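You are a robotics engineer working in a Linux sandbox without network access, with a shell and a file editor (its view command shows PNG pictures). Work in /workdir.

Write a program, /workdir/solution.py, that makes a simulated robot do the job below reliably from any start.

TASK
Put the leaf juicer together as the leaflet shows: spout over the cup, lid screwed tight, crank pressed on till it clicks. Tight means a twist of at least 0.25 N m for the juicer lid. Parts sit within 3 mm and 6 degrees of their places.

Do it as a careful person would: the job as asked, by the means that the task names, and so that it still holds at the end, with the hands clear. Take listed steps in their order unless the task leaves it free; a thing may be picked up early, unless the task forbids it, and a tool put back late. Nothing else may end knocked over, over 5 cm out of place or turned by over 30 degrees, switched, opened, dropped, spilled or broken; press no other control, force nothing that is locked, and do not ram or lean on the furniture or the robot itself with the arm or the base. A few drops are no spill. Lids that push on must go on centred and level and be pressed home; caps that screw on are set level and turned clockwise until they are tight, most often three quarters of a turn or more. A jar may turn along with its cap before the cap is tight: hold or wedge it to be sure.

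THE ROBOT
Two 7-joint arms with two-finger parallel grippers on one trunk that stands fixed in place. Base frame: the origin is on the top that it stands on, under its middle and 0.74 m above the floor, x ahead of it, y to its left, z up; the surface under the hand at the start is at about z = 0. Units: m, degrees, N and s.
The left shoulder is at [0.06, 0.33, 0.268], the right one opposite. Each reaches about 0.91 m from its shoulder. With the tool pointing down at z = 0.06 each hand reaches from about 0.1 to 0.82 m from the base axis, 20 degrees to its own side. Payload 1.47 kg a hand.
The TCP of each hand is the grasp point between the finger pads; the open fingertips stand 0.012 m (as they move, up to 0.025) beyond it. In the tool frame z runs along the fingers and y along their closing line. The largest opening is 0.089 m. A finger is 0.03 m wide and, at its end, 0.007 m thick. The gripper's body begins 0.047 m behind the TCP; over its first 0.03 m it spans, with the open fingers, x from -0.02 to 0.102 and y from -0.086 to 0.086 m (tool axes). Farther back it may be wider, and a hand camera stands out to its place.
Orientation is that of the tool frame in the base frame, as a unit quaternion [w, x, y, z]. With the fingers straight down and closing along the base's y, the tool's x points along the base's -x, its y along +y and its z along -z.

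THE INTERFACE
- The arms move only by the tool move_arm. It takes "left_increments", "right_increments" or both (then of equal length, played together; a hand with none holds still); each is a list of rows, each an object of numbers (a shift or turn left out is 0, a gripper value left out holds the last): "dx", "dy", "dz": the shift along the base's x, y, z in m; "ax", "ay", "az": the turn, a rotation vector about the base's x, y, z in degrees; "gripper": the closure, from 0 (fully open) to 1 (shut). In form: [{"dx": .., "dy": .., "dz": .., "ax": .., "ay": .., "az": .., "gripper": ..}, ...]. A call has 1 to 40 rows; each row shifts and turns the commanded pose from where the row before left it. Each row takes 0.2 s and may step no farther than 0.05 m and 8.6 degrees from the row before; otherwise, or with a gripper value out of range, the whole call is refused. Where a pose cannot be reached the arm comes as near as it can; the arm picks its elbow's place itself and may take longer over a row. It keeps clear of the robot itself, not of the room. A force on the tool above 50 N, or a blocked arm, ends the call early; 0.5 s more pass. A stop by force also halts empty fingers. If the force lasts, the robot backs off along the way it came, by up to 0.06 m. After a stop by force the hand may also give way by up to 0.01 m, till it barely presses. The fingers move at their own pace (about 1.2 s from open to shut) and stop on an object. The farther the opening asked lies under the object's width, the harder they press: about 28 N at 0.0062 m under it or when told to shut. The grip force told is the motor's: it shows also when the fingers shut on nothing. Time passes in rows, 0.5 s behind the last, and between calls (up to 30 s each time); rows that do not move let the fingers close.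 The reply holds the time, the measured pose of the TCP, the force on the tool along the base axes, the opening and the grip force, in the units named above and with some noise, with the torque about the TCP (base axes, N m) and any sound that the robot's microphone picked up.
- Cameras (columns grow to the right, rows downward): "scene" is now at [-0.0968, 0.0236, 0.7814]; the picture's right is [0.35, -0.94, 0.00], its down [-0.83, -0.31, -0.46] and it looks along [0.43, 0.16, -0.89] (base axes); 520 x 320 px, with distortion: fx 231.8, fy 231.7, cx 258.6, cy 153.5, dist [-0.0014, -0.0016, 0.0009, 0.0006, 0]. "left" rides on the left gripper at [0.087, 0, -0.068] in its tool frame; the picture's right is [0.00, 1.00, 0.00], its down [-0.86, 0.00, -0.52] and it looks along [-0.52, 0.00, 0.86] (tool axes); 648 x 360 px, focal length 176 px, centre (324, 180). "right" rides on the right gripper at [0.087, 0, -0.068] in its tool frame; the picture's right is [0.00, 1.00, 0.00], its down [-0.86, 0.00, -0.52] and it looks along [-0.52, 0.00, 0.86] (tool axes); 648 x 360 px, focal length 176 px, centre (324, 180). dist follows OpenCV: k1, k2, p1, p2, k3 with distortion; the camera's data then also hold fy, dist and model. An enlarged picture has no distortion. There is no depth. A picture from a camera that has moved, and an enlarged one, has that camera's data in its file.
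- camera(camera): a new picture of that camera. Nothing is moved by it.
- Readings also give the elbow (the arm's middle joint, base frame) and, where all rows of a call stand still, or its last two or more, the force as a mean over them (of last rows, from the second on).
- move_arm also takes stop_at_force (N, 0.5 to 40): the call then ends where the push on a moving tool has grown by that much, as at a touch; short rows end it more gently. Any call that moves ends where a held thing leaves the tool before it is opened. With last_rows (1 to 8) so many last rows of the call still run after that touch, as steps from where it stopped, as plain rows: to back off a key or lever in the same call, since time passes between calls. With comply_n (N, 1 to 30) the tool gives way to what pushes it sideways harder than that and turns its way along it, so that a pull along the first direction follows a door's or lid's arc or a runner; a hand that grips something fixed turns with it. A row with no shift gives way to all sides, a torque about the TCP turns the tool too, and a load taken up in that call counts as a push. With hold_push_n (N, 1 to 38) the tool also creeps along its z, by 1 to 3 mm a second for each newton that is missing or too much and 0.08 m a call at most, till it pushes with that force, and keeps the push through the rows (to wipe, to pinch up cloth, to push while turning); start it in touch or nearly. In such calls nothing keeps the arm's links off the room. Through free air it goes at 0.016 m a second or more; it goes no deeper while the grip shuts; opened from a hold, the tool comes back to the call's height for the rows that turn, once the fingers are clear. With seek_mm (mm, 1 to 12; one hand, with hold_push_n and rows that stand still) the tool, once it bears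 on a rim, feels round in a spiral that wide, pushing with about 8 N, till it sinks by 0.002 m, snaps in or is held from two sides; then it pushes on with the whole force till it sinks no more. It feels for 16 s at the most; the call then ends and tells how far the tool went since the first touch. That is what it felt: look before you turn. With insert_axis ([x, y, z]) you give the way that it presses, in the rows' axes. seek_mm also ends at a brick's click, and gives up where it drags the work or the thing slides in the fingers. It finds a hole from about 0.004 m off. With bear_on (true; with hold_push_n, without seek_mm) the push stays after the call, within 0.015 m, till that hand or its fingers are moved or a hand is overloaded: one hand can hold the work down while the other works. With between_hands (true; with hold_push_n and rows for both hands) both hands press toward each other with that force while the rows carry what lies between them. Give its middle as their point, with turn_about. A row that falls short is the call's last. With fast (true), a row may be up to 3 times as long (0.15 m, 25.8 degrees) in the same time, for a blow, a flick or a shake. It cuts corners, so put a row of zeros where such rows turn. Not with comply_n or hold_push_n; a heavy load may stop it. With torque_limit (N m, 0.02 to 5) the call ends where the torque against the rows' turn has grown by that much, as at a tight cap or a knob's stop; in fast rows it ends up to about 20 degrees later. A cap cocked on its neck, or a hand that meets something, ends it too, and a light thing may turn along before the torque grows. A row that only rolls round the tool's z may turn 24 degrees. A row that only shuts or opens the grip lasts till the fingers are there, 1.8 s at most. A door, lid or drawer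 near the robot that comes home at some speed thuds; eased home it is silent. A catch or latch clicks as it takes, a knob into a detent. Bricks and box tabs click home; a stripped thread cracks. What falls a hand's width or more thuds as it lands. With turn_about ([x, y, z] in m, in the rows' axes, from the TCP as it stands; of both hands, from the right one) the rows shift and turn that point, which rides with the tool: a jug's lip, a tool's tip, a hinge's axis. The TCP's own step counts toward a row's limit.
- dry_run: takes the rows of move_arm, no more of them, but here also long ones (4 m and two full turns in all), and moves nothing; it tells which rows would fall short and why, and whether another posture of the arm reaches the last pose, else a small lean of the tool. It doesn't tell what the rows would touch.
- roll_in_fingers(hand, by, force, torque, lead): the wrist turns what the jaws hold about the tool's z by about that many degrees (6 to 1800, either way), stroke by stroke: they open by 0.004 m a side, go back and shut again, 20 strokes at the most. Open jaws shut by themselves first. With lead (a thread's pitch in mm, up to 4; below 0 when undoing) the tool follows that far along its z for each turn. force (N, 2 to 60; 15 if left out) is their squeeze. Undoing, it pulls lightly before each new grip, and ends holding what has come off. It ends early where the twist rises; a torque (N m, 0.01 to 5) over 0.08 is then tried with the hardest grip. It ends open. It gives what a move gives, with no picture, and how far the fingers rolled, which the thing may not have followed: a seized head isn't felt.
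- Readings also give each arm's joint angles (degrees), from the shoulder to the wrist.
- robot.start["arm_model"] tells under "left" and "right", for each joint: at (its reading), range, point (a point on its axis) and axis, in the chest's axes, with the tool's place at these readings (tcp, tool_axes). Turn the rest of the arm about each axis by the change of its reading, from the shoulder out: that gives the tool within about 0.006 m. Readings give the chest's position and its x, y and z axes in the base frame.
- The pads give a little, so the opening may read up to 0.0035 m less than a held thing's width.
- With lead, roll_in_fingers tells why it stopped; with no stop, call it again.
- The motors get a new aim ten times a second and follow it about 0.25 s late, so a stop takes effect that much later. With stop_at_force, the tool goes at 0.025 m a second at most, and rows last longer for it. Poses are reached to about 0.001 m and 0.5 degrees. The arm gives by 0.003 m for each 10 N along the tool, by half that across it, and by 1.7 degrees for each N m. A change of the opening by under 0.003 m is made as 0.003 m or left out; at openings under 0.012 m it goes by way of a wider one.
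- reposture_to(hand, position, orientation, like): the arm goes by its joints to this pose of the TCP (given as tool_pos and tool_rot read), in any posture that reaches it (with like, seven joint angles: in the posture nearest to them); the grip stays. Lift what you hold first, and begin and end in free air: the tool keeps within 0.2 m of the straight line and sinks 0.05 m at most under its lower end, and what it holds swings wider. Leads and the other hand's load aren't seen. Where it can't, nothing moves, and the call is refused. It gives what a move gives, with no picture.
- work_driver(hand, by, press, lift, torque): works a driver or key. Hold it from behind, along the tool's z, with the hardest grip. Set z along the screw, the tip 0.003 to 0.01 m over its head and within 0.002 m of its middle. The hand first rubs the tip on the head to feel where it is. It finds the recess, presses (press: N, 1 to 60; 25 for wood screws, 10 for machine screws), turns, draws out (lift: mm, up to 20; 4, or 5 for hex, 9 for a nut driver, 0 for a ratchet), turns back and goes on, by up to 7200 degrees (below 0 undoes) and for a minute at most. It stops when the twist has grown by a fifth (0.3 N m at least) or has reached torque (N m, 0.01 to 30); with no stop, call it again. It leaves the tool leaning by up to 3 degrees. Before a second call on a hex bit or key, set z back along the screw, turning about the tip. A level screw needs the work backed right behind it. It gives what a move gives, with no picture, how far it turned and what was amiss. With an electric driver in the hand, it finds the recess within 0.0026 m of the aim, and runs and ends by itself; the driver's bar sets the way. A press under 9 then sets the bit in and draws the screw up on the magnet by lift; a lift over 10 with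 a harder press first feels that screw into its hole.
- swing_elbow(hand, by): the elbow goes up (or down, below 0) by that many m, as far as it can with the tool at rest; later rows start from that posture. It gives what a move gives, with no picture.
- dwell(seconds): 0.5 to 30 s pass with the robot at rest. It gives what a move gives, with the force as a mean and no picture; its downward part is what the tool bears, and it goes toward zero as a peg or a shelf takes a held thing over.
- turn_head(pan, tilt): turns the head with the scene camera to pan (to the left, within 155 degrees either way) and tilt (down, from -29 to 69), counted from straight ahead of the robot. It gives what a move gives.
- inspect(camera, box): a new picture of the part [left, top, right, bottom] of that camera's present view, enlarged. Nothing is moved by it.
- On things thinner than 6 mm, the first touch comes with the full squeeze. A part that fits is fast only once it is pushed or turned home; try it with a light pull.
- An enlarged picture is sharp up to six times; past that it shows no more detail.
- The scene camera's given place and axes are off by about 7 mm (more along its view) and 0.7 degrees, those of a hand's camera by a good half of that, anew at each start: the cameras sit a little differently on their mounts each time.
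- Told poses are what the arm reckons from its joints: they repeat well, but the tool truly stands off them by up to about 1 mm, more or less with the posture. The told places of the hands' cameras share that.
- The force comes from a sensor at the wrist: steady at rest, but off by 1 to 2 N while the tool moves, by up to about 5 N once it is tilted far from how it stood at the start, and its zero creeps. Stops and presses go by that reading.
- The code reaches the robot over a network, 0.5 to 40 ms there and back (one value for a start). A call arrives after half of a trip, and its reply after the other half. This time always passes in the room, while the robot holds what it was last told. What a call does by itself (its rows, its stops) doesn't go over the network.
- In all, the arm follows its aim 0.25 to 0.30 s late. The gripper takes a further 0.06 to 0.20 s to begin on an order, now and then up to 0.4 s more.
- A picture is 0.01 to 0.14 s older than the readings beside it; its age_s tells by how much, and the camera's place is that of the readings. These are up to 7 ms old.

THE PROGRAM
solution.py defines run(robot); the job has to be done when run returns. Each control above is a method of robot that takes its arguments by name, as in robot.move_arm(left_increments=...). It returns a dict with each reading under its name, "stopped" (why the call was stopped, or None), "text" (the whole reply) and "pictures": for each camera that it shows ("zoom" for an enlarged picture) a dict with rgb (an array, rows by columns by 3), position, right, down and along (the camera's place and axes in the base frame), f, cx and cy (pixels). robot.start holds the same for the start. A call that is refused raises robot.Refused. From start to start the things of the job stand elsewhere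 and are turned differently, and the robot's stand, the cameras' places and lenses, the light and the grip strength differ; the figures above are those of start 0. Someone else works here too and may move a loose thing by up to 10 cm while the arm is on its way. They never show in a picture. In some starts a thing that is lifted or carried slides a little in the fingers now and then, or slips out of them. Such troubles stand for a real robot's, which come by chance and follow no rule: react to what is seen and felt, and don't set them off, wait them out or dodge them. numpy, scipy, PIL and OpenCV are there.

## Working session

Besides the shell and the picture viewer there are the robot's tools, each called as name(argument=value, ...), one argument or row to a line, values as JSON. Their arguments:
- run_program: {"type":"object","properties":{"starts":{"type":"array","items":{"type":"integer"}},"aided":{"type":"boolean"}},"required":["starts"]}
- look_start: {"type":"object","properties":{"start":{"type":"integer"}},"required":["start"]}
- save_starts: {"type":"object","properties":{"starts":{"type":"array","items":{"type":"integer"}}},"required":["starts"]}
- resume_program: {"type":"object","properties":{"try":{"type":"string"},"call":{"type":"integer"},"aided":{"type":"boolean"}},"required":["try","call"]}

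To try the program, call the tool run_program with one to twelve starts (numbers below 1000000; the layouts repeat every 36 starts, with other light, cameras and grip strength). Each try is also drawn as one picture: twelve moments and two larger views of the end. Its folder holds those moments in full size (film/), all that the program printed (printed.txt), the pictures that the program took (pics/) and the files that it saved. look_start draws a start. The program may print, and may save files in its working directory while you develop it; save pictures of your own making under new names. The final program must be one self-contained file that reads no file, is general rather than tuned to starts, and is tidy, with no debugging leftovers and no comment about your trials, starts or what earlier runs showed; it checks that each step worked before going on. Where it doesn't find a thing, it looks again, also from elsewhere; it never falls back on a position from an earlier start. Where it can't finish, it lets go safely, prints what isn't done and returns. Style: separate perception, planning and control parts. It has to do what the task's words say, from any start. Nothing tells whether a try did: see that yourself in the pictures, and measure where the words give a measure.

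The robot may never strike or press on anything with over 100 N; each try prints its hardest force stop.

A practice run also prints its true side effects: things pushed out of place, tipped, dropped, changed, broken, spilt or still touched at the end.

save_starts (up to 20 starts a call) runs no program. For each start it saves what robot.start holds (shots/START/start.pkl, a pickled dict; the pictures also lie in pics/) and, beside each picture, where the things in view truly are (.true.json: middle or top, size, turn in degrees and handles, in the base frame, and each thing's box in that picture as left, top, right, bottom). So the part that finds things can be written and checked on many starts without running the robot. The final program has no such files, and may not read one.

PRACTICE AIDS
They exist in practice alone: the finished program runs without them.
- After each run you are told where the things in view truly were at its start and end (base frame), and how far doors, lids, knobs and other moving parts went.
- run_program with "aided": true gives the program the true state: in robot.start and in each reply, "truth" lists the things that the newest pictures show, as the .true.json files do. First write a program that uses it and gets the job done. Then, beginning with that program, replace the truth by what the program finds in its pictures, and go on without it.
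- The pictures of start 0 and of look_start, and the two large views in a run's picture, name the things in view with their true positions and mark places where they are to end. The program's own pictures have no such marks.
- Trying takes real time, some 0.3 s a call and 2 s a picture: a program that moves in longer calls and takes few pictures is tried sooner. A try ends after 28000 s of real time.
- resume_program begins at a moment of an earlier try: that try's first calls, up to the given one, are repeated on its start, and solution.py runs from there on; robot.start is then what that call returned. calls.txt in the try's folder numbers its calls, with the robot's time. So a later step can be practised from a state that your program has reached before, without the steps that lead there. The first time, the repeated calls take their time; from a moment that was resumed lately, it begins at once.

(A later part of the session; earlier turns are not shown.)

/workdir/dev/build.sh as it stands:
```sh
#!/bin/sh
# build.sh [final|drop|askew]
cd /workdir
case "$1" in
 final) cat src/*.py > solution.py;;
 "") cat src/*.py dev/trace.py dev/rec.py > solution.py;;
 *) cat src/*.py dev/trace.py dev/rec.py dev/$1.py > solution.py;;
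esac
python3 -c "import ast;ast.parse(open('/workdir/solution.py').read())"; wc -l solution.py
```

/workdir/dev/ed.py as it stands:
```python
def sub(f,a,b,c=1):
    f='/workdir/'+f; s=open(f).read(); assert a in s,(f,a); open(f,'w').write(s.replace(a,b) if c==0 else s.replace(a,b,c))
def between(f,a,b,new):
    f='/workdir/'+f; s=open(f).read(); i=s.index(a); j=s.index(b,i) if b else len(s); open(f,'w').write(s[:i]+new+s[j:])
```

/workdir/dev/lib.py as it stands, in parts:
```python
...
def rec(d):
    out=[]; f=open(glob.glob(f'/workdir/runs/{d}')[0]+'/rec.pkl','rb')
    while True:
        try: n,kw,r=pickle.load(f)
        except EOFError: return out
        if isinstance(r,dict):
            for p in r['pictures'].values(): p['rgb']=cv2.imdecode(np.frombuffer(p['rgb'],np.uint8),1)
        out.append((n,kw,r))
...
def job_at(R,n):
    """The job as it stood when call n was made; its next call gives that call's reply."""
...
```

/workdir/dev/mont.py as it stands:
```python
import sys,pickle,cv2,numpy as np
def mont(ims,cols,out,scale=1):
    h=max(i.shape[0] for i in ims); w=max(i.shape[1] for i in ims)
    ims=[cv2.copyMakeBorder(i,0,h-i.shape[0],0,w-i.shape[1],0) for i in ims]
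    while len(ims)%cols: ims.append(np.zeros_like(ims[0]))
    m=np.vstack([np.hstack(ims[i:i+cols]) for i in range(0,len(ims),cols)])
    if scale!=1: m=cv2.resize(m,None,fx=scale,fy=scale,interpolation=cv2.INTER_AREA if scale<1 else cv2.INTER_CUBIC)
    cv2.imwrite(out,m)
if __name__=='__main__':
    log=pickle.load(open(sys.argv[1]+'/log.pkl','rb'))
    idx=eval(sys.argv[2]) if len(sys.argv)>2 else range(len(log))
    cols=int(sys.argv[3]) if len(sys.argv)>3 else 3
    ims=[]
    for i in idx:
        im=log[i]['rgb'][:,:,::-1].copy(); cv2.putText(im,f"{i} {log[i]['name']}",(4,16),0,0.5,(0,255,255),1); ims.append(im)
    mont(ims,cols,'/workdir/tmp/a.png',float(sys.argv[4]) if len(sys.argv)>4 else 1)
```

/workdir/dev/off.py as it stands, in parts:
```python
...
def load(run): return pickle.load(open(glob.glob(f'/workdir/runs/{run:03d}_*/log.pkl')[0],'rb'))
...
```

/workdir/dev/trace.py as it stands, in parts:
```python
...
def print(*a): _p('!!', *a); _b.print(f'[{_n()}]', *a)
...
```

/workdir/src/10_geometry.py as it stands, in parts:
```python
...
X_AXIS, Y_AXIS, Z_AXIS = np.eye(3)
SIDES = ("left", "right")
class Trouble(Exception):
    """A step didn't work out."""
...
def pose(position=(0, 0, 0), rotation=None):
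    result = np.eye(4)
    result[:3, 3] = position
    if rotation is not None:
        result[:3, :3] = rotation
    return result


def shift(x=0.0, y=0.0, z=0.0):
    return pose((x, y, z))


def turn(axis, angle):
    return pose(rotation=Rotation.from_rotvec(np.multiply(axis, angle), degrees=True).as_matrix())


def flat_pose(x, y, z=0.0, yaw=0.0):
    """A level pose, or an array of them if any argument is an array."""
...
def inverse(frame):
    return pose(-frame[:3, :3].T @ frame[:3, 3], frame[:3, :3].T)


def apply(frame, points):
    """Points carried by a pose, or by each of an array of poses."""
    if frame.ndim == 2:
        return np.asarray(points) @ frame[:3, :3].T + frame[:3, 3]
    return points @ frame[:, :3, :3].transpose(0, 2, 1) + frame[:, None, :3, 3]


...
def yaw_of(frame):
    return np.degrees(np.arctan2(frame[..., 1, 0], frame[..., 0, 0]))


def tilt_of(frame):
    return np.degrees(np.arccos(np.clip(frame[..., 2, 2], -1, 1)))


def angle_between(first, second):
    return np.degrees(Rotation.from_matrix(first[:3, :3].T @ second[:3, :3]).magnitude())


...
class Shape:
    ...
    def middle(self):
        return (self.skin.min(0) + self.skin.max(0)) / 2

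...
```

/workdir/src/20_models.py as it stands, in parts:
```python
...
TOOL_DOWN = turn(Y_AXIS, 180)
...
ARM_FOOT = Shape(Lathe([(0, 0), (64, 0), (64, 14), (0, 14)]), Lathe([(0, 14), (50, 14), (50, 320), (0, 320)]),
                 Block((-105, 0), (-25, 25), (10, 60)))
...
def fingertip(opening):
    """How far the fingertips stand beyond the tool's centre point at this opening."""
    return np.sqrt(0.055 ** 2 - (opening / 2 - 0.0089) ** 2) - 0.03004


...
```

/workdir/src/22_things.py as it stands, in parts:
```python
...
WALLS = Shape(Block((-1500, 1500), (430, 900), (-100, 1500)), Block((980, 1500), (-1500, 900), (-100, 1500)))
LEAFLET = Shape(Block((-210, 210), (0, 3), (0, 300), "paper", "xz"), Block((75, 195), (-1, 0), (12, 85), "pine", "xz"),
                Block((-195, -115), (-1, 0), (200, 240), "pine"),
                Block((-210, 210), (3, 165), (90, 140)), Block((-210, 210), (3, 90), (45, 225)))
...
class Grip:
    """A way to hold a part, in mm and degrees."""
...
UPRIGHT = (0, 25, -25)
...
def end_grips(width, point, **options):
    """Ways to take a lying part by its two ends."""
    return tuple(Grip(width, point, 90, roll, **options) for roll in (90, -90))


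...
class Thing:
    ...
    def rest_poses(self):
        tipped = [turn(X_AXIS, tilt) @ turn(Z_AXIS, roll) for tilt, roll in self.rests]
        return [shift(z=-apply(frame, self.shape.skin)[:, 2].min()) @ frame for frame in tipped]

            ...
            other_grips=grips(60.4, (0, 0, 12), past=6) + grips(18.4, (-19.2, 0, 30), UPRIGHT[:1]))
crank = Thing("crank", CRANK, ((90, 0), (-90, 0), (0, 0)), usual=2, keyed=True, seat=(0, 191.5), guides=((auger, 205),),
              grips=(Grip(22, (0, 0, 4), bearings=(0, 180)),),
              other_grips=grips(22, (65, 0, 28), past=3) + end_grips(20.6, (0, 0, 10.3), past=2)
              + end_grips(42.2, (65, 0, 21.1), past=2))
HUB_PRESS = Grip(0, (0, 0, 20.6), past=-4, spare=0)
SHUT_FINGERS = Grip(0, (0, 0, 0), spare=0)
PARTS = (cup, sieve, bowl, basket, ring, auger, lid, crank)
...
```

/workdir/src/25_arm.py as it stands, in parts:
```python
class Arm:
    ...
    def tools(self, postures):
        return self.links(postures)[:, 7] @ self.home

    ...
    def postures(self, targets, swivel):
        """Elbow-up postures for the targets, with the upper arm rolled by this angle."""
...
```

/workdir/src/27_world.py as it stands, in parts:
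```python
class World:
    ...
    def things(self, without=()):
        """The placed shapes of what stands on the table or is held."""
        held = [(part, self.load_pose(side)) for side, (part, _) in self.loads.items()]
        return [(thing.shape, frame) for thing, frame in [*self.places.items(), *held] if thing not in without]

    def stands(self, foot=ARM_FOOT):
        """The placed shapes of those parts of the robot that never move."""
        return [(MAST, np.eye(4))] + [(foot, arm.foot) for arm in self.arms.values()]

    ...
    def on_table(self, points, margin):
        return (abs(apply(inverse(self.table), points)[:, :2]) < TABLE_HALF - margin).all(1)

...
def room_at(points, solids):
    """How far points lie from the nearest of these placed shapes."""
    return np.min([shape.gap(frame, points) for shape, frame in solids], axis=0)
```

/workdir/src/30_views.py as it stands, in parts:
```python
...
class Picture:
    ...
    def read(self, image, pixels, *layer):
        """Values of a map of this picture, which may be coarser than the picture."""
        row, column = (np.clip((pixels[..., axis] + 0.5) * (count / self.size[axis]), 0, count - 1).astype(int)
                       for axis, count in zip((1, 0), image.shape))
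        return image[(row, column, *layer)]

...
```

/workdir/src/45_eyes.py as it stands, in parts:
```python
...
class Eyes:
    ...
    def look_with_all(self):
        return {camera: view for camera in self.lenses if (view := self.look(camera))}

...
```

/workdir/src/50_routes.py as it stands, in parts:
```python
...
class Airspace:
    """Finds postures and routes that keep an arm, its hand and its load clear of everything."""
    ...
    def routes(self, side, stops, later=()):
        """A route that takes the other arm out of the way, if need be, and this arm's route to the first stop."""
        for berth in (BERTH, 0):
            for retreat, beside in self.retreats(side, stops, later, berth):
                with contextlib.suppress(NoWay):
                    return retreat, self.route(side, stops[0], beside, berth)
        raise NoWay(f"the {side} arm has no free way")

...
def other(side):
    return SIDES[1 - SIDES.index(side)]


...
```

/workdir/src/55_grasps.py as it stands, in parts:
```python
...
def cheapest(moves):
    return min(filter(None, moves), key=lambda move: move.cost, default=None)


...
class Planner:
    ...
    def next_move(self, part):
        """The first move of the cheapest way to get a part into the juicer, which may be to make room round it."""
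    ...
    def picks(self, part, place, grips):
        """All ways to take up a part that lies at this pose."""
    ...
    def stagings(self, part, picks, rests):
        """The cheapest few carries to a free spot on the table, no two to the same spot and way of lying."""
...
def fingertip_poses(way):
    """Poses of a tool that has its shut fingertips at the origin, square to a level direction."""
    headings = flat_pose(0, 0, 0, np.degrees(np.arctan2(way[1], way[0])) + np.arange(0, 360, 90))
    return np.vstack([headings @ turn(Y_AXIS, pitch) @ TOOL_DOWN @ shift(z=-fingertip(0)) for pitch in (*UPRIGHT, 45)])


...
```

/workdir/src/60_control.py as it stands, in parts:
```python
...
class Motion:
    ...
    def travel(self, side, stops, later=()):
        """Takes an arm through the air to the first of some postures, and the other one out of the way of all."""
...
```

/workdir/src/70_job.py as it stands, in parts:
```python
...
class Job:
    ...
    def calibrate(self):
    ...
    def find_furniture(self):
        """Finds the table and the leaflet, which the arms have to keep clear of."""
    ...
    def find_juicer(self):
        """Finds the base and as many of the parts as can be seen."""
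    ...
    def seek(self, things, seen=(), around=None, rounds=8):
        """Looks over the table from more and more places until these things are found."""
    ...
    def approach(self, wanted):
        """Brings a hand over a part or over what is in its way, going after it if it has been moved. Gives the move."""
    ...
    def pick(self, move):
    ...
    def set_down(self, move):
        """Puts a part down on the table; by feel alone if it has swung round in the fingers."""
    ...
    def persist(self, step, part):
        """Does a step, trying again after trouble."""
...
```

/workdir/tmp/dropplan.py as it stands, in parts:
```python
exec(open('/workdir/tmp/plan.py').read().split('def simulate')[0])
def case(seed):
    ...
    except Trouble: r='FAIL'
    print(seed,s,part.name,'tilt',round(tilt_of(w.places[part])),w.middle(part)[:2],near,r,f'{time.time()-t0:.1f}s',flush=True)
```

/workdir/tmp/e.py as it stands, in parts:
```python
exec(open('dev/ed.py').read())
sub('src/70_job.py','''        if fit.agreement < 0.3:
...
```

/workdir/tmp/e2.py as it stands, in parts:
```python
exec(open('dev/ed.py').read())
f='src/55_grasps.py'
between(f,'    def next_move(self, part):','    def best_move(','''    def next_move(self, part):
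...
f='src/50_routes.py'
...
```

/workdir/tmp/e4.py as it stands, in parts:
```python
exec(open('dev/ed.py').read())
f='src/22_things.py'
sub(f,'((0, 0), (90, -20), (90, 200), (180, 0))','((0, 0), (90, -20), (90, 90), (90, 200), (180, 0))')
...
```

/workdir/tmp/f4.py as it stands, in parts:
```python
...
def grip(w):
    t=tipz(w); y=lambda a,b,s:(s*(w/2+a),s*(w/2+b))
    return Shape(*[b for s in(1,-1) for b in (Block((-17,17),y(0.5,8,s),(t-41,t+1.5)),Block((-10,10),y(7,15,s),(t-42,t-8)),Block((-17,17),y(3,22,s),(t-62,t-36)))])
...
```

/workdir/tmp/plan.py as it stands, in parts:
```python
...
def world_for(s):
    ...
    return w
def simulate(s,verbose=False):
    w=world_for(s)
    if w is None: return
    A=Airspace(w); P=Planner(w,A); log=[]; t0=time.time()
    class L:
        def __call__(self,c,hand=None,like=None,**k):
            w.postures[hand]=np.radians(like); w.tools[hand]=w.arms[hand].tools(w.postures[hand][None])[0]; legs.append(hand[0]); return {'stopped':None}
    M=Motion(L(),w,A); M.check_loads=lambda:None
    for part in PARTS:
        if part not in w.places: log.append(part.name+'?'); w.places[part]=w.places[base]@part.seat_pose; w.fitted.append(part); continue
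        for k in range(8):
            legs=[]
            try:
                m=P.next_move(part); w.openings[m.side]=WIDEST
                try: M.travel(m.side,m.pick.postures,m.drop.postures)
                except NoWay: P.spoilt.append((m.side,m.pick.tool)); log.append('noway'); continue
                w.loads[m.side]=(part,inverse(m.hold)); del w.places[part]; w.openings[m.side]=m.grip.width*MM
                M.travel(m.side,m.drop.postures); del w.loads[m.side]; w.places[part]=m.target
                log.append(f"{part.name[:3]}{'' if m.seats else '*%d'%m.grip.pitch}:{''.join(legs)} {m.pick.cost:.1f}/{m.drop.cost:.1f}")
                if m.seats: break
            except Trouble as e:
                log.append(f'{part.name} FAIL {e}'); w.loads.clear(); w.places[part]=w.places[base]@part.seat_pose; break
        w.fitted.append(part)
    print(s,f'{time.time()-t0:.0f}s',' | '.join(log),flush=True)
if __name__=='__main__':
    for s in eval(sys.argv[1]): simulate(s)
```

```bash
cd /workdir; cat > tmp/footplan.py <<'E'
exec(open('/workdir/tmp/plan.py').read().split('def simulate')[0])
def case(seed,only=None):
    rng=np.random.default_rng(seed)
    while True:
        s=int(rng.integers(36)); w=world_for(s)
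        if w is None: continue
        part=only or PARTS[seed%8]
        if part not in w.places: continue
        del w.places[part]
        for p in PARTS[:PARTS.index(part)]: w.places[p]=w.places[base]@p.seat_pose; w.fitted.append(p)
        rest=part.rest_poses[rng.integers(len(part.rest_poses))]
        side='left' if w.places[base][1,3]>0 else 'right'; arm=w.arms[side]
        ang=np.radians(rng.uniform(-100,80))*arm.outward; d=-np.array([np.cos(ang),np.sin(ang),0])
        F=flat_pose(*(arm.shoulder-0.16*d)[:2],0,rng.uniform(0,360))@pose(-apply(rest,part.shape.middle)*(1,1,0))@rest
        while ARM_FOOT.gap(arm.foot,apply(F,part.shape.skin)).min()>0.002: F=pose(0.001*d)@F
        F=pose(-d*rng.exponential(0.012))@F
        solids=w.things()+w.stands()+[(WALLS,w.table)]
        if not w.on_table(apply(F,part.shape.middle)[None],0.03)[0] or room_at(apply(F,part.shape.skin),solids).min()<0.0005: continue
        w.places[part]=F
        return s,w,part,round(1000*ARM_FOOT.gap(arm.foot,apply(F,part.shape.skin)).min()),round(np.degrees(ang*arm.outward))
if __name__=='__main__':
  for seed in eval(sys.argv[1]):
    s,w,part,gap,ang=case(seed); A=Airspace(w); P=Planner(w,A); t0=time.time()
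    try:
        m=P.next_move(part); f=m.first; r=f'PUSH {m.side} {m.cost:.1f}' if m.grip is SHUT_FINGERS else f'{"pass " if m.giver else ""}{f.part.name} {f.side} p{f.grip.pitch} r{f.grip.roll} {f.grip.point} {m.cost:.1f}'
    except Trouble: r='FAIL'
    print(seed,s,part.name,'tilt',round(tilt_of(w.places[part])),'gap',gap,'ang',ang,r,f'{time.time()-t0:.1f}s',flush=True)
E
(python3 tmp/footplan.py "range(0,48)" > tmp/fa.txt 2>&1 &  python3 tmp/footplan.py "range(48,96)" > tmp/fb.txt 2>&1; wait); cat tmp/fa.txt tmp/fb.txt | sort -k3,3 -s | cut -c1-120
```

```text
5 24 auger tilt 90 gap 4 ang 45 pass auger right p-115 r0 (0, 0, 30) 13.5 2.8s
13 32 auger tilt 90 gap 2 ang 54 pass auger left p-115 r0 (0, 0, 30) 9.3 0.9s
21 10 auger tilt 90 gap 5 ang 77 auger left p65 r0 (0, 0, 80) 7.7 1.8s
29 33 auger tilt 0 gap 4 ang -9 FAIL 1.8s
37 5 auger tilt 90 gap 6 ang 19 FAIL 1.1s
45 33 auger tilt 90 gap 6 ang -5 pass auger right p-90 r0 (0, 0, 30) 10.4 0.8s
53 27 auger tilt 0 gap 29 ang 29 auger right p-25 r0 (0, 0, 76) 3.1 0.7s
61 15 auger tilt 0 gap 8 ang 39 auger right p65 r0 (0, 0, 80) 13.8 1.9s
69 28 auger tilt 0 gap 13 ang 22 auger right p-25 r0 (0, 0, 76) 7.6 2.3s
77 2 auger tilt 90 gap 12 ang -1 auger right p65 r0 (0, 0, 80) 8.4 2.1s
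85 25 auger tilt 0 gap 24 ang -15 auger right p-25 r0 (0, 0, 76) 4.9 0.4s
93 35 auger tilt 90 gap 7 ang -17 lid right p0 r0 (-19.2, 0, 30) 21.5 3.4s
3 29 basket tilt 0 gap 27 ang -57 basket right p-25 r0 (0, 0, 48) 2.4 0.5s
11 4 basket tilt 0 gap 2 ang -10 FAIL 1.9s
19 21 basket tilt 90 gap 2 ang 67 PUSH left 29.6 6.0s
27 0 basket tilt 180 gap 4 ang -44 pass basket right p-115 r0 (0, 0, 31) 12.1 1.5s
35 16 basket tilt 180 gap 7 ang -71 FAIL 1.8s
43 23 basket tilt 90 gap 19 ang -96 basket left p-25 r0 (0, 0, 48) 10.0 2.0s
51 33 basket tilt 180 gap 22 ang -54 pass basket right p155 r0 (0, 0, 31) 8.3 1.8s
59 28 basket tilt 90 gap 8 ang 49 basket right p65 r0 (0, 0, 31) 10.7 1.2s
67 28 basket tilt 90 gap 15 ang -77 PUSH left 27.6 10.5s
75 23 basket tilt 0 gap 25 ang -72 basket right p-25 r0 (0, 0, 48) 2.7 0.5s
83 26 basket tilt 0 gap 8 ang -92 basket right p-25 r0 (0, 0, 48) 7.0 2.4s
91 26 basket tilt 0 gap 4 ang 64 basket left p-25 r0 (0, 0, 48) 8.7 1.7s
2 9 bowl tilt 0 gap 16 ang 47 bowl right p-25 r0 (0, 0, 46) 7.7 2.2s
10 27 bowl tilt 180 gap 7 ang -63 pass bowl left p-115 r0 (0, 0, 34) 10.8 3.2s
18 32 bowl tilt 90 gap 3 ang 29 bowl left p65 r0 (0, 0, 49) 9.7 1.0s
26 31 bowl tilt 90 gap 18 ang -58 PUSH left 26.1 13.1s
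34 2 bowl tilt 0 gap 17 ang 57 bowl right p25 r0 (0, 0, 46) 5.8 0.3s
42 4 bowl tilt 180 gap 22 ang -33 PUSH left 21.4 25.9s
50 28 bowl tilt 90 gap 11 ang 50 pass bowl right p-115 r0 (0, 0, 49) 13.7 0.6s
58 11 bowl tilt 90 gap 15 ang -56 PUSH right 26.5 11.5s
66 33 bowl tilt 180 gap 7 ang 25 pass bowl left p155 r0 (0, 0, 34) 11.1 1.6s
74 7 bowl tilt 180 gap 6 ang -6 PUSH left 24.4 10.8s
82 25 bowl tilt 180 gap 28 ang 54 pass bowl left p155 r0 (0, 0, 34) 8.6 1.6s
90 4 bowl tilt 90 gap 2 ang -76 PUSH left 61.3 2.6s
7 22 crank tilt 0 gap 4 ang 40 FAIL 1.4s
15 33 crank tilt 0 gap 2 ang 47 crank left p65 r0 (65, 0, 28) 13.2 0.6s
23 1 crank tilt 0 gap 10 ang 15 FAIL 1.2s
31 19 crank tilt 0 gap 5 ang -88 PUSH right 15.0 6.7s
39 35 crank tilt 90 gap 7 ang -3 FAIL 2.1s
47 3 crank tilt 0 gap 3 ang 36 PUSH right 17.2 11.6s
55 29 crank tilt 0 gap 15 ang -61 crank right p0 r0 (0, 0, 4) 6.4 0.1s
63 16 crank tilt 90 gap 33 ang 79 crank left p65 r0 (65, 0, 28) 13.4 0.8s
71 9 crank tilt 90 gap 8 ang 37 crank right p65 r0 (65, 0, 28) 11.3 0.4s
79 3 crank tilt 0 gap 3 ang -87 FAIL 1.4s
87 22 crank tilt 90 gap 20 ang 41 crank right p90 r90 (0, 0, 10.3) 17.2 2.0s
95 16 crank tilt 90 gap 7 ang 64 pass crank left p90 r-90 (65, 0, 21.1) 13.3 0.7s
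0 9 cup tilt 90 gap 35 ang 9 pass cup right p-115 r0 (0, 0, 28) 8.5 1.0s
8 23 cup tilt 180 gap 2 ang -30 FAIL 1.9s
16 19 cup tilt 90 gap 9 ang -22 pass cup left p90 r90 (0, 0, 26) 9.9 1.0s
24 13 cup tilt 0 gap 17 ang -27 PUSH right 19.3 2.7s
32 31 cup tilt 0 gap 6 ang 3 PUSH left 15.2 4.1s
40 20 cup tilt 180 gap 2 ang 25 pass cup left p-115 r0 (0, 0, 28) 11.6 1.1s
48 4 cup tilt 90 gap 18 ang 7 pass cup right p90 r90 (0, 0, 26) 9.4 1.2s
56 13 cup tilt 180 gap 16 ang -97 pass cup left p155 r0 (0, 0, 28) 15.2 3.7s
64 33 cup tilt 180 gap 5 ang -88 pass cup right p155 r0 (0, 0, 28) 12.7 1.6s
72 21 cup tilt 0 gap 23 ang -58 cup right p-25 r0 (0, 0, 30) 3.4 0.4s
80 32 cup tilt 180 gap 7 ang -97 pass cup right p155 r0 (0, 0, 28) 11.1 1.6s
88 7 cup tilt 180 gap 7 ang 24 PUSH right 25.2 6.4s
6 24 lid tilt 90 gap 19 ang -78 pass lid left p-115 r0 (0, 0, 12) 9.8 1.4s
14 5 lid tilt 90 gap 19 ang -35 pass lid right p-115 r0 (0, 0, 12) 8.0 1.2s
22 27 lid tilt 157 gap 4 ang -64 PUSH left 61.2 2.3s
30 8 lid tilt 90 gap 4 ang 56 FAIL 1.2s
38 8 lid tilt 157 gap 13 ang -55 pass lid right p180 r0 (0, 0, 12) 11.7 0.9s
46 32 lid tilt 0 gap 20 ang -51 lid right p-25 r0 (0, 0, 12) 6.5 1.1s
54 11 lid tilt 0 gap 6 ang -7 FAIL 2.0s
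62 16 lid tilt 157 gap 6 ang 35 pass lid left p180 r0 (0, 0, 12) 11.6 1.4s
70 23 lid tilt 157 gap 9 ang 30 PUSH left 24.2 13.0s
78 1 lid tilt 157 gap 2 ang 3 FAIL 1.1s
86 22 lid tilt 0 gap 7 ang 11 lid right p-25 r0 (0, 0, 12) 11.0 1.0s
94 1 lid tilt 0 gap 2 ang 42 FAIL 1.9s
4 33 seal ring tilt 0 gap 9 ang 9 seal ring right p45 r0 (0, 0, 2.5) 9.4 1.6s
12 22 seal ring tilt 0 gap 4 ang 70 seal ring right p45 r0 (0, 0, 2.5) 11.1 1.3s
20 32 seal ring tilt 0 gap 8 ang -17 seal ring right p45 r0 (0, 0, 2.5) 8.9 1.8s
28 23 seal ring tilt 0 gap 2 ang 59 FAIL 0.6s
36 13 seal ring tilt 0 gap 12 ang -28 FAIL 0.9s
44 24 seal ring tilt 0 gap 14 ang -54 seal ring left p45 r0 (0, 0, 2.5) 7.6 2.4s
52 22 seal ring tilt 0 gap 2 ang 3 FAIL 1.2s
60 6 seal ring tilt 0 gap 24 ang -95 seal ring left p45 r0 (0, 0, 2.5) 7.0 3.1s
68 17 seal ring tilt 0 gap 10 ang 53 seal ring left p45 r0 (0, 0, 2.5) 9.7 0.7s
76 29 seal ring tilt 0 gap 14 ang -86 seal ring right p45 r0 (0, 0, 2.5) 7.6 2.1s
84 26 seal ring tilt 0 gap 31 ang -59 seal ring right p0 r0 (0, 0, 5.5) 6.1 0.4s
92 21 seal ring tilt 0 gap 2 ang -93 FAIL 1.0s
1 17 sieve tilt 90 gap 61 ang 71 pass sieve left p135 r0 (0, 0, 11) 9.0 0.8s
9 15 sieve tilt 180 gap 14 ang -48 pass sieve left p155 r0 (0, 0, 11) 8.4 1.5s
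17 26 sieve tilt 180 gap 8 ang -71 pass sieve right p155 r0 (0, 0, 11) 10.5 1.6s
25 5 sieve tilt 180 gap 2 ang -61 pass sieve right p155 r0 (0, 0, 11) 11.4 1.2s
33 31 sieve tilt 90 gap 7 ang 2 FAIL 0.5s
41 23 sieve tilt 180 gap 9 ang 38 pass sieve left p155 r0 (0, 0, 11) 10.8 1.0s
49 1 sieve tilt 90 gap 19 ang 7 FAIL 1.2s
57 2 sieve tilt 180 gap 3 ang -16 pass sieve left p155 r0 (0, 0, 11) 12.6 1.0s
65 6 sieve tilt 0 gap 3 ang -7 sieve left p-25 r0 (0, 0, 15) 6.7 0.3s
73 29 sieve tilt 90 gap 11 ang -45 PUSH right 59.5 6.2s
81 2 sieve tilt 90 gap 8 ang -62 basket left p-25 r0 (0, 0, 48) 22.1 3.9s
89 20 sieve tilt 0 gap 15 ang 32 sieve left p-25 r0 (0, 0, 15) 4.9 0.2s
```

```bash
cd /workdir; cat > tmp/fp2.py <<'E'
exec(open('/workdir/tmp/footplan.py').read().split("if __name__")[0])
mode=sys.argv[2]
if 'p' in mode:
    def fingertip_poses(way):
        headings = flat_pose(0, 0, 0, np.degrees(np.arctan2(way[1], way[0])) + np.arange(0, 360, 45))
        return np.vstack([headings @ turn(Y_AXIS, pitch) @ TOOL_DOWN @ shift(z=-fingertip(0)) for pitch in (*UPRIGHT, 45, 65)])
if 'c' in mode:
    crank.other_grips+=tuple(Grip(22,(0,0,2.5),pitch,corner=math.copysign(13,pitch)) for pitch in (25,-25,45,65))
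for seed in eval(sys.argv[1]):
    s,w,part,gap,ang=case(seed); A=Airspace(w); P=Planner(w,A); t0=time.time()
    try:
        m=P.next_move(part); f=m.first; r=f'PUSH {m.side} {m.cost:.1f}' if m.grip is SHUT_FINGERS else f'{"pass " if m.giver else ""}{f.part.name} {f.side} p{f.grip.pitch} r{f.grip.roll} {f.grip.point} {m.cost:.1f}'
    except Trouble: r='FAIL'
    near=sorted((round(1000*t.shape.gap(F,apply(w.places[part],part.shape.skin)).min()),t.name) for t,F in w.places.items() if t is not part)[:2]
    print(seed,s,part.name,'tilt',round(tilt_of(w.places[part])),'gap',gap,'ang',ang,near,r,f'{time.time()-t0:.1f}s',flush=True)
E
(python3 tmp/fp2.py "[29,37,11,35,7,23,39,79,8,30]" pc > tmp/fa.txt 2>&1 &  python3 tmp/fp2.py "[54,78,94,28,36,52,92,33,49]" pc > tmp/fb.txt 2>&1; wait); cat tmp/fa.txt tmp/fb.txt | cut -c1-160
```

```text
29 33 auger tilt 0 gap 4 ang -9 [(80, 'lid'), (96, 'base')] FAIL 2.0s
37 5 auger tilt 90 gap 6 ang 19 [(106, 'lid'), (150, 'crank')] PUSH left 22.4 2.2s
11 4 basket tilt 0 gap 2 ang -10 [(87, 'base'), (121, 'bowl')] FAIL 3.5s
35 16 basket tilt 180 gap 7 ang -71 [(24, 'base'), (31, 'lid')] FAIL 2.0s
7 22 crank tilt 0 gap 4 ang 40 [(86, 'base'), (118, 'cup')] crank right p-25 r0 (0, 0, 2.5) 11.8 0.7s
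23 1 crank tilt 0 gap 10 ang 15 [(3, 'base'), (28, 'cup')] FAIL 1.5s
39 35 crank tilt 90 gap 7 ang -3 [(90, 'base'), (118, 'cup')] FAIL 2.4s
79 3 crank tilt 0 gap 3 ang -87 [(36, 'base'), (64, 'cup')] FAIL 1.9s
8 23 cup tilt 180 gap 2 ang -30 [(38, 'seal ring'), (66, 'base')] FAIL 2.9s
30 8 lid tilt 90 gap 4 ang 56 [(151, 'base'), (179, 'bowl')] PUSH left 36.5 3.9s
54 11 lid tilt 0 gap 6 ang -7 [(28, 'base'), (38, 'crank')] FAIL 2.2s
78 1 lid tilt 157 gap 2 ang 3 [(4, 'base'), (26, 'cup')] FAIL 0.9s
94 1 lid tilt 0 gap 2 ang 42 [(28, 'base'), (63, 'cup')] FAIL 2.3s
28 23 seal ring tilt 0 gap 2 ang 59 [(150, 'base'), (198, 'bowl')] FAIL 0.5s
36 13 seal ring tilt 0 gap 12 ang -28 [(10, 'base'), (34, 'cup')] FAIL 1.1s
52 22 seal ring tilt 0 gap 2 ang 3 [(45, 'base'), (80, 'cup')] FAIL 1.2s
92 21 seal ring tilt 0 gap 2 ang -93 [(101, 'auger'), (116, 'base')] FAIL 1.0s
33 31 sieve tilt 90 gap 7 ang 2 [(5, 'leaflet'), (147, 'crank')] FAIL 0.5s
49 1 sieve tilt 90 gap 19 ang 7 [(3, 'base'), (21, 'cup')] FAIL 1.2s
```

```bash
cd /workdir; cat > tmp/c96b.py <<'E'
exec(open('/workdir/dev/lib.py').read())
R=rec('033_start60')
n=max(i for i,(a,b,r) in enumerate(R) if isinstance(r,dict) and 'state' in r and 'crank' not in r['state']['fitted'] and 'lid' in r['state']['fitted'] and not r['state']['loads'])
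j=job_at(R,n); w=j.world
w.places[crank]=flat_pose(0.099,-0.249,0,-173)@shift(-0.0325)
crank.other_grips+=tuple(Grip(22,(0,0,2.5),pitch,corner=math.copysign(13,pitch)) for pitch in (25,-25,45,65))
P=j.planner
try:
    m=P.next_move(crank); print(m.side,m.grip,m.cost)
except Trouble as e: print(e)
# carried paths
last=None
for i,(a,b,r) in enumerate(R):
    if isinstance(r,dict) and 'state' in r and a=='reposture_to' and r['state']['loads']:
        h=b['hand']
        if h in r['state']['loads']:
            nm=r['state']['loads'][h][0]
            if last!=(nm,i-1): print('\n',i,h,nm,end=' ')
            print('(%.0f %.0f %.0f)'%tuple(100*np.array(r[h+'_tool_pos'])),end=''); last=(nm,i)
E
python3 tmp/c96b.py | cut -c1-420
```

```text
left Grip(width=22, point=(0, 0, 2.5), pitch=45, roll=0, past=0, aside=0, corner=13.0, spare=16, bearings=(0, 15, 30, 45, 60, 75, 90, 105, 120, 135, 150, 165, 180, 195, 210, 225, 240, 255, 270, 285, 300, 315, 330, 345)) 9.086509712716857

 54 right cup (30 -48 20)(32 -45 20)(34 -40 20)(34 -36 20)
 111 right sieve (49 -55 21)(48 -51 21)(46 -48 22)(44 -45 22)(41 -42 22)(39 -40 21)(34 -36 20)
 155 right bowl (43 -31 24)(38 -31 25)(33 -31 24)(29 -31 23)
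 190 left basket (22 -25 26)(27 -25 31)(29 -27 28)(30 -30 26)
 228 left seal ring (40 -22 23)(40 -25 28)(34 -28 26)(28 -29 24)
 265 left auger (14 -6 26)(20 -5 28)(21 -9 28)(22 -12 28)(24 -18 28)(27 -25 29)(29 -30 29)
 302 right lid (38 -54 21)(38 -50 22)(38 -46 24)(37 -42 25)(35 -39 26)(34 -36 27)(29 -31 28)
 382 right crank (54 -34 22)(48 -31 24)(42 -28 26)(36 -25 28)(37 -22 24)(37 -19 21)
 412 right crank (38 -18 23)(36 -23 26)(33 -28 28)(29 -31 29)
```

```bash
cd /workdir; cat > tmp/c96c.py <<'E'
exec(open('/workdir/dev/lib.py').read())
for n in ('491_zoom','497_zoom','522_right'):
    d=json.load(open(f'runs/040_start96/pics/{n}.json')); d=d.get('camera',d) if isinstance(d.get('camera'),dict) else d
    print(n,{k:np.round(v,3) if not isinstance(v,(str,dict)) else v for k,v in d.items() if k in ('position','along','camera','right')})
R=rec('033_start60')
n=min(i for i,(a,b,r) in enumerate(R) if isinstance(r,dict) and 'state' in r and 'lid' in r['state']['fitted'] and i>365 and a=='reposture_to')
for seed in range(4):
    j=job_at(R,n); w=j.world; j.airspace.dice=np.random.default_rng(seed)
    print(n,w.middle(crank),[np.degrees(w.postures[s]).round() for s in SIDES])
    m=j.planner.next_move(crank); print(m.side,m.grip.pitch,m.grip.point,round(m.cost,1),m.target[:3,3],np.degrees(m.pick.postures[0]).round(),np.degrees(m.drop.postures[0]).round())
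    a,b=j.airspace.routes(m.side,m.pick.postures,m.drop.postures)
    if a: w.postures[other(m.side)]=a[-1]
    w.postures[m.side]=m.pick.postures[0]; w.tools[m.side]=m.pick.entry; w.loads[m.side]=(crank,inverse(m.hold)); del w.places[crank]; w.openings[m.side]=0.022
    a,b=j.airspace.routes(m.side,m.drop.postures)
    print(len(a),len(b),''.join('(%.0f %.0f %.0f)'%tuple(100*T[:3,3]) for T in w.arms[m.side].tools(np.array(b))))
E
python3 tmp/c96c.py | cut -c1-420
```

```text
491_zoom {'position': array([ 0.66, -0.28,  0.09]), 'right': array([ 0.8 , -0.59,  0.  ]), 'along': array([-0.49, -0.67, -0.56])}
497_zoom {'position': array([ 0.66, -0.28,  0.23]), 'right': array([ 0.8 , -0.61, -0.01]), 'along': array([-0.51, -0.66, -0.56])}
522_right {'position': array([ 0.25, -0.04,  0.43]), 'right': array([ 0.09, -1.  ,  0.  ]), 'along': array([-0.52, -0.05, -0.86])}
367 [ 0.61 -0.4   0.01] [array([ 67.,  -7.,   3., 103.,   0.,  84., 135.]), array([ 17., -51.,  -8., 148.,  -6.,  83., -49.])]
right 65 (65, 0, 28) 6.8 [ 0.39 -0.12  0.  ] [  4.  27.   0.  83. -18.  87. -45.] [   2.   20.    0.  108.   30.  110. -154.]
0 11 (56 -31 23)(54 -29 24)(52 -26 26)(50 -23 28)(48 -20 30)(46 -18 32)(44 -15 35)(43 -16 31)(41 -17 27)(40 -18 24)(37 -19 21)
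367 [ 0.61 -0.4   0.01] [array([ 67.,  -7.,   3., 103.,   0.,  84., 135.]), array([ 17., -51.,  -8., 148.,  -6.,  83., -49.])]
right 65 (65, 0, 28) 6.8 [ 0.39 -0.12  0.  ] [  4.  27.   0.  83. -18.  87. -45.] [   2.   20.    0.  108.   30.  110. -154.]
0 8 (56 -36 23)(53 -34 25)(51 -32 27)(49 -30 31)(46 -27 27)(44 -24 24)(41 -21 22)(37 -19 21)
367 [ 0.61 -0.4   0.01] [array([ 67.,  -7.,   3., 103.,   0.,  84., 135.]), array([ 17., -51.,  -8., 148.,  -6.,  83., -49.])]
right 65 (65, 0, 28) 6.8 [ 0.39 -0.12  0.  ] [  4.  27.   0.  83. -18.  87. -45.] [   2.   20.    0.  108.   30.  110. -154.]
0 6 (54 -35 22)(49 -32 23)(44 -29 25)(40 -25 28)(39 -22 24)(37 -19 21)
367 [ 0.61 -0.4   0.01] [array([ 67.,  -7.,   3., 103.,   0.,  84., 135.]), array([ 17., -51.,  -8., 148.,  -6.,  83., -49.])]
right 65 (65, 0, 28) 6.8 [ 0.39 -0.12  0.  ] [  4.  27.   0.  83. -18.  87. -45.] [   2.   20.    0.  108.   30.  110. -154.]
0 12 (59 -33 22)(57 -30 23)(56 -27 24)(55 -24 25)(53 -20 26)(51 -17 28)(50 -14 29)(48 -11 31)(45 -14 27)(43 -16 24)(40 -18 22)(37 -19 21)
```

```bash
cd /workdir; python3 - <<'E'
exec(open('dev/ed.py').read())
sub('src/22_things.py' if 'crank = Thing' in open('src/22_things.py').read() else 'src/20_models.py',
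"""              + end_grips(42.2, (65, 0, 21.1), past=2))""",
"""              + end_grips(42.2, (65, 0, 21.1), past=2)
              + tuple(Grip(22, (0, 0, 9), pitch, corner=math.copysign(13, pitch)) for pitch in (45, 25, -25)))""")
E
sed -i '/^crank.other_grips+=/d' tmp/c96b.py; python3 tmp/c96b.py | head -1 | cut -c1-120
sed -i "s/for pitch in (\*UPRIGHT, 45, 65)\])/for pitch in (*UPRIGHT, 45, 65)])\nif 'q' in mode:\n    def fingertip_poses(way):\n        headings = flat_pose(0, 0, 0, np.degrees(np.arctan2(way[1], way[0])) + np.arange(0, 360, 90))\n        return np.vstack([headings @ turn(Y_AXIS, pitch) @ TOOL_DOWN @ shift(z=-fingertip(0)) for pitch in (*UPRIGHT, 45, 65)])/" tmp/fp2.py; python3 tmp/fp2.py "[37,7,30]" q | cut -c1-160
(timeout 500 python3 tmp/dropplan.py "range(1000,1130)" > tmp/fa.txt 2>&1 & timeout 500 python3 tmp/dropplan.py "range(1130,1260)" > tmp/fb.txt 2>&1; wait); cat tmp/fa.txt tmp/fb.txt | wc -l; grep -h FAIL tmp/fa.txt tmp/fb.txt | cut -c1-150; grep -hc DRAG tmp/fa.txt tmp/fb.txt
```

```text
left Grip(width=22, point=(0, 0, 9), pitch=-25, roll=0, past=0, aside=0, corner=-13.0, spare=16, bearings=(0, 15, 30, 45
37 5 auger tilt 90 gap 6 ang 19 [(106, 'lid'), (150, 'crank')] PUSH left 22.4 2.0s
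7 22 crank tilt 0 gap 4 ang 40 [(86, 'base'), (118, 'cup')] crank right p-25 r0 (0, 0, 9) 10.0 0.7s
30 8 lid tilt 90 gap 4 ang 56 [(151, 'base'), (179, 'bowl')] PUSH left 36.5 4.0s
260
1000 7 seal ring tilt 0 [0.08 0.01] [(5, 'mast'), (150, 'lfoot')] FAIL 0.7s
1122 16 basket tilt 180 [0.16 0.35] [(2, 'base'), (14, 'lfoot')] FAIL 1.9s
3
4
```

```bash
cd /workdir; python3 - <<'E'
exec(open('dev/ed.py').read())
sub('src/55_grasps.py',
"""    return np.vstack([headings @ turn(Y_AXIS, pitch) @ TOOL_DOWN @ shift(z=-fingertip(0)) for pitch in (*UPRIGHT, 45)])""",
"""    return np.vstack([headings @ turn(Y_AXIS, pitch) @ TOOL_DOWN @ shift(z=-fingertip(0))
                      for pitch in (*UPRIGHT, 45, 65)])""")
E
cat > dev/corner.py <<'E'


def _job_run(robot):
    job = Job(robot)
    job.calibrate(); job.find_furniture(); job.find_juicer()
    P = job.planner
    for grips_ in (crank.grips + crank.other_grips[:-3], crank.other_grips[-3:-2], crank.other_grips[-2:-1], crank.other_grips[-1:]):
        def nm(part, grips_=grips_):
            m = cheapest(P.stagings(part, P.picks(part, job.world.places[part], grips_), part.rest_poses[2:]))
            if m is None: raise Trouble('none')
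            return m
        P.next_move = nm
        def step(part):
            job.seek([part], around=job.world.trails.get(part))
            move = job.approach(part)
            job.pick(move)
            print('PICKED', move.side, move.grip.pitch, move.grip.point, 'opening', job.world.openings[move.side], 'off', np.round(1000*(job.world.loads[move.side][1] @ move.hold)[:3, 3], 1), round(angle_between(job.world.loads[move.side][1] @ move.hold, np.eye(4)), 1))
            job.motion.travel(move.side, move.drop.postures)
            job.set_down(move)
            print('TARGET', np.round(apply(move.target, (0.0325, 0, 0.021)), 3), round(yaw_of(move.target)))
        job.persist(step, crank)
    job.eyes.look_with_all()
E
dev/build.sh corner
```

```text
2843 solution.py
```

run_program(
  starts=[60,62,64,100],
  aided=true,
)

```text
start 60: the program crashed; ended at 66 s after 56 calls; force stops 0; side effects: none; picture: runs/041_start60/film.png
truly, at the start (base frame, m): juice cup middle [0.28, -0.521, 0.026], turned -137.0 degrees; foam sieve middle [0.48, -0.487, 0.012], turned -48.0 degrees; spouted bowl middle [0.46, -0.319, 0.035], turned -146.0 degrees; strainer basket middle [0.164, -0.239, 0.031], turned -152.0 degrees; seal ring middle [0.408, -0.194, 0.005], turned 24.0 degrees; juicer auger middle [0.081, -0.053, 0.053], turned -14.0 degrees; juicer lid middle [0.377, -0.58, 0.022], turned 82.0 degrees; juicer crank middle [0.611, -0.4, 0.011], turned 142.0 degrees; juicer leaflet middle [0.595, -0.052, 0.133], turned -38.0 degrees
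truly, at the end (base frame, m): juice cup middle [0.28, -0.521, 0.026], turned -137.0 degrees; foam sieve middle [0.48, -0.487, 0.012], turned -48.0 degrees; spouted bowl middle [0.46, -0.319, 0.035], turned -146.0 degrees; strainer basket middle [0.164, -0.239, 0.031], turned -152.0 degrees; seal ring middle [0.408, -0.194, 0.005], turned 24.0 degrees; juicer auger middle [0.081, -0.053, 0.053], turned -14.0 degrees; juicer lid middle [0.377, -0.58, 0.022], turned 82.0 degrees; juicer crank middle [0.69, -0.375, 0.011], turned 151.0 degrees
[49] Trouble: the crank isn't under the hand.
[56] Trouble: none.
[56] Trouble: none.
[56] Trouble: none.
[56] Trouble: none.
[56] Trouble: none.
[56] Trouble: none.
[56] Trouble: none.
[56] Trouble: none.
[56] Trouble: none.
[56] Trouble: none.
[56] Trouble: none.
[56] Trouble: none.
Traceback (most recent call last):
  File "solution.py", line 2819, in run
    _job_run(_Rec(robot))
    ~~~~~~~~^^^^^^^^^^^^^
  File "solution.py", line 2842, in _job_run
    job.persist(step, crank)
    ~~~~~~~~~~~^^^^^^^^^^^^^
  File "solution.py", line 2665, in persist
    step(part)
    ~~~~^^^^^^
  File "solution.py", line 2836, in step
    move = job.approach(part)
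  File "solution.py", line 2319, in approach
    move = self.move = self.planner.next_move(wanted)
                       ~~~~~~~~~~~~~~~~~~~~~~^^^^^^^^
  File "solution.py", line 2831, in nm
    if m is None: raise Trouble('none')
                  ^^^^^^^^^^^^^^^^^^^^^
<run_path>.Trouble: none

start 62: the program ran to its end; ended at 220 s after 164 calls; force stops 0; side effects: none; picture: runs/041_start62/film.png
truly, at the start (base frame, m): juice cup middle [0.449, 0.346, 0.026], turned -7.0 degrees; foam sieve middle [0.059, 0.137, 0.012], turned 107.0 degrees; spouted bowl middle [0.458, 0.633, 0.035], turned 68.0 degrees; strainer basket middle [0.54, 0.574, 0.031], turned -174.0 degrees; seal ring middle [0.428, 0.455, 0.005], turned 113.0 degrees; juicer auger middle [0.51, 0.175, 0.053], turned 68.0 degrees; juicer lid middle [0.194, 0.301, 0.022], turned -120.0 degrees; juicer crank middle [0.206, 0.097, 0.011], turned -6.0 degrees; juicer leaflet middle [0.599, 0.009, 0.133], turned -136.0 degrees
truly, at the end (base frame, m): juice cup middle [0.449, 0.346, 0.026], turned -7.0 degrees; foam sieve middle [0.059, 0.137, 0.012], turned 107.0 degrees; spouted bowl middle [0.458, 0.633, 0.035], turned 68.0 degrees; strainer basket middle [0.54, 0.574, 0.031], turned -174.0 degrees; seal ring middle [0.428, 0.455, 0.005], turned 113.0 degrees; juicer auger middle [0.51, 0.175, 0.053], turned 68.0 degrees; juicer lid middle [0.194, 0.301, 0.022], turned -120.0 degrees; juicer crank middle [0.132, -0.122, 0.021], turned -60.0 degrees
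[53] Trouble: the crank isn't under the hand.
[76] PICKED left 65 (65, 0, 28) opening 0.0221 off [-1.6 -0.1 -0.8] 0.8
[90] TARGET [ 0.1 -0.1  0. ] -60
[107] PICKED left 45 (0, 0, 9) opening 0.0216 off [ 0.   0.1 -0.5] 2.0
[114] TARGET [ 0.1 -0.1  0. ] -60
[130] PICKED left 25 (0, 0, 9) opening 0.0216 off [-0.8  0.3 -0. ] 2.0
[137] TARGET [ 0.1 -0.1  0. ] -60
[153] PICKED left -25 (0, 0, 9) opening 0.0221 off [-1.2  0.3 -0.5] 0.5
[160] TARGET [ 0.1 -0.1  0. ] -60
[164] cpu 36.0

start 64: the program ran to its end; ended at 243 s after 180 calls; force stops 0; side effects: none; picture: runs/041_start64/film.png
truly, at the start (base frame, m): juice cup middle [0.272, 0.07, 0.026], turned -31.0 degrees; foam sieve middle [0.252, -0.191, 0.012], turned 63.0 degrees; spouted bowl middle [0.196, 0.274, 0.035], turned 58.0 degrees; strainer basket middle [0.288, 0.429, 0.031], turned -42.0 degrees; seal ring middle [0.146, 0.135, 0.005], turned -177.0 degrees; juicer auger middle [0.091, -0.08, 0.053], turned -73.0 degrees; juicer lid middle [0.226, -0.432, 0.022], turned 90.0 degrees; juicer crank middle [0.213, -0.342, 0.011], turned 35.0 degrees; juicer leaflet middle [0.512, -0.157, 0.133], turned -104.0 degrees
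truly, at the end (base frame, m): juice cup middle [0.272, 0.07, 0.026], turned -31.0 degrees; foam sieve middle [0.252, -0.191, 0.012], turned 63.0 degrees; spouted bowl middle [0.196, 0.274, 0.035], turned 58.0 degrees; strainer basket middle [0.288, 0.429, 0.031], turned -42.0 degrees; seal ring middle [0.146, 0.135, 0.005], turned -177.0 degrees; juicer auger middle [0.091, -0.08, 0.053], turned -73.0 degrees; juicer lid middle [0.226, -0.432, 0.022], turned 90.0 degrees; juicer crank middle [0.398, 0.315, 0.021], turned 179.0 degrees; juicer leaflet middle [0.512, -0.157, 0.133], turned -104.0 degrees
[55] Trouble: the crank isn't under the hand.
[78] PICKED right 65 (65, 0, 28) opening 0.022 off [-0.2  0.2 -0.2] 0.5
[100] TARGET [0.4 0.3 0. ] 180
[121] PICKED left 45 (0, 0, 9) opening 0.022 off [ 1.9  0.  -0.2] 0.5
[128] TARGET [0.4 0.3 0. ] 180
[144] PICKED left 25 (0, 0, 9) opening 0.022 off [ 1.1  0.  -0.9] 0.4
[151] TARGET [0.4 0.3 0. ] 180
[169] PICKED left -25 (0, 0, 9) opening 0.022 off [-1.2 -0.  -0.5] 0.7
[176] TARGET [0.4 0.3 0. ] 180
[180] cpu 46.6

start 100: the program ran to its end; ended at 211 s after 162 calls; force stops 0; side effects: none; picture: runs/041_start100/film.png
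truly, at the start (base frame, m): juice cup middle [0.272, 0.07, 0.026], turned -31.0 degrees; foam sieve middle [0.252, -0.191, 0.012], turned 63.0 degrees; spouted bowl middle [0.196, 0.274, 0.035], turned 58.0 degrees; strainer basket middle [0.288, 0.429, 0.031], turned -42.0 degrees; seal ring middle [0.146, 0.135, 0.005], turned -177.0 degrees; juicer auger middle [0.091, -0.08, 0.053], turned -73.0 degrees; juicer lid middle [0.226, -0.432, 0.022], turned 90.0 degrees; juicer crank middle [0.213, -0.342, 0.011], turned 35.0 degrees; juicer leaflet middle [0.512, -0.157, 0.133], turned -104.0 degrees
truly, at the end (base frame, m): juice cup middle [0.272, 0.07, 0.026], turned -31.0 degrees; foam sieve middle [0.252, -0.191, 0.012], turned 63.0 degrees; spouted bowl middle [0.196, 0.274, 0.035], turned 58.0 degrees; strainer basket middle [0.288, 0.429, 0.031], turned -42.0 degrees; seal ring middle [0.146, 0.135, 0.005], turned -177.0 degrees; juicer auger middle [0.091, -0.08, 0.053], turned -73.0 degrees; juicer lid middle [0.226, -0.432, 0.022], turned 90.0 degrees; juicer crank middle [0.499, 0.192, 0.021], turned 118.0 degrees; juicer leaflet middle [0.512, -0.157, 0.133], turned -104.0 degrees
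[58] PICKED right 65 (65, 0, 28) opening 0.0221 off [-0.2 -0.  -0. ] 0.2
[87] TARGET [0.5 0.2 0. ] 120
[105] PICKED left 45 (0, 0, 9) opening 0.0216 off [-0.4 -0.1  0.9] 1.3
[112] TARGET [0.5 0.2 0. ] 120
[128] PICKED left 25 (0, 0, 9) opening 0.0216 off [-0.2 -0.1  1.1] 0.8
[135] TARGET [0.5 0.2 0. ] 120
[151] PICKED left -25 (0, 0, 9) opening 0.0216 off [-0.9  0.3  1.7] 0.9
[158] TARGET [0.5 0.2 0. ] 120
[162] cpu 26.7
```

```bash
cd /workdir; cat > tmp/c60.py <<'E'
exec(open('/workdir/dev/lib.py').read())
R=rec('041_start60')
n=len(R)-1
j=job_at(R,n); w=j.world; j.eyes
print({t.name:np.round(w.middle(t),3) for t in w.places})
if crank not in w.places: w.places[crank]=flat_pose(0.69,-0.375,0,151)@pose(-apply(crank.rest_poses[0],crank.shape.middle)*(1,1,0))@crank.rest_poses[0]
print('wall',WALLS.gap(w.table,apply(w.places[crank],crank.shape.skin)).min(),'leaflet',LEAFLET.gap(w.places[leaflet],apply(w.places[crank],crank.shape.skin)).min())
t0=time.time()
try:
    m=j.planner.next_move(crank); print(m.side,m.grip.pitch,m.grip.roll,m.grip.point,m.grip is SHUT_FINGERS,m.cost,m.giver is not None,time.time()-t0)
except Trouble as e: print(e)
E
python3 tmp/c60.py | cut -c1-400
```

```text
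{'leaflet': array([ 0.63, -0.01,  0.1 ]), 'seal ring': array([ 0.41, -0.19,  0.01]), 'bowl': array([ 0.49, -0.31,  0.04]), 'basket': array([ 0.16, -0.23,  0.03]), 'auger': array([ 0.08, -0.05,  0.05]), 'base': array([ 0.31, -0.33,  0.04]), 'lid': array([ 0.38, -0.59,  0.02]), 'sieve': array([ 0.48, -0.49,  0.01]), 'cup': array([ 0.28, -0.53,  0.03])}
wall 0.30640167944964203 leaflet 0.08887115430158701
left 0 0 (0, 0, 4) False 6.825182045994134 True 0.8104147911071777
```

```bash
cd /workdir; dev/build.sh final; awk 'length>120' solution.py | wc -l; diff backup/solution_040.py solution.py; cp solution.py backup/solution_042.py; rm -rf backup/src_v9; cp -r src backup/src_v9
```

```text
2736 solution.py
0
554c554,555
<               + end_grips(42.2, (65, 0, 21.1), past=2))
---
>               + end_grips(42.2, (65, 0, 21.1), past=2)
>               + tuple(Grip(22, (0, 0, 9), pitch, corner=math.copysign(13, pitch)) for pitch in (45, 25, -25)))
2030c2031,2032
<     return np.vstack([headings @ turn(Y_AXIS, pitch) @ TOOL_DOWN @ shift(z=-fingertip(0)) for pitch in (*UPRIGHT, 45)])
---
>     return np.vstack([headings @ turn(Y_AXIS, pitch) @ TOOL_DOWN @ shift(z=-fingertip(0))
>                       for pitch in (*UPRIGHT, 45, 65)])
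```

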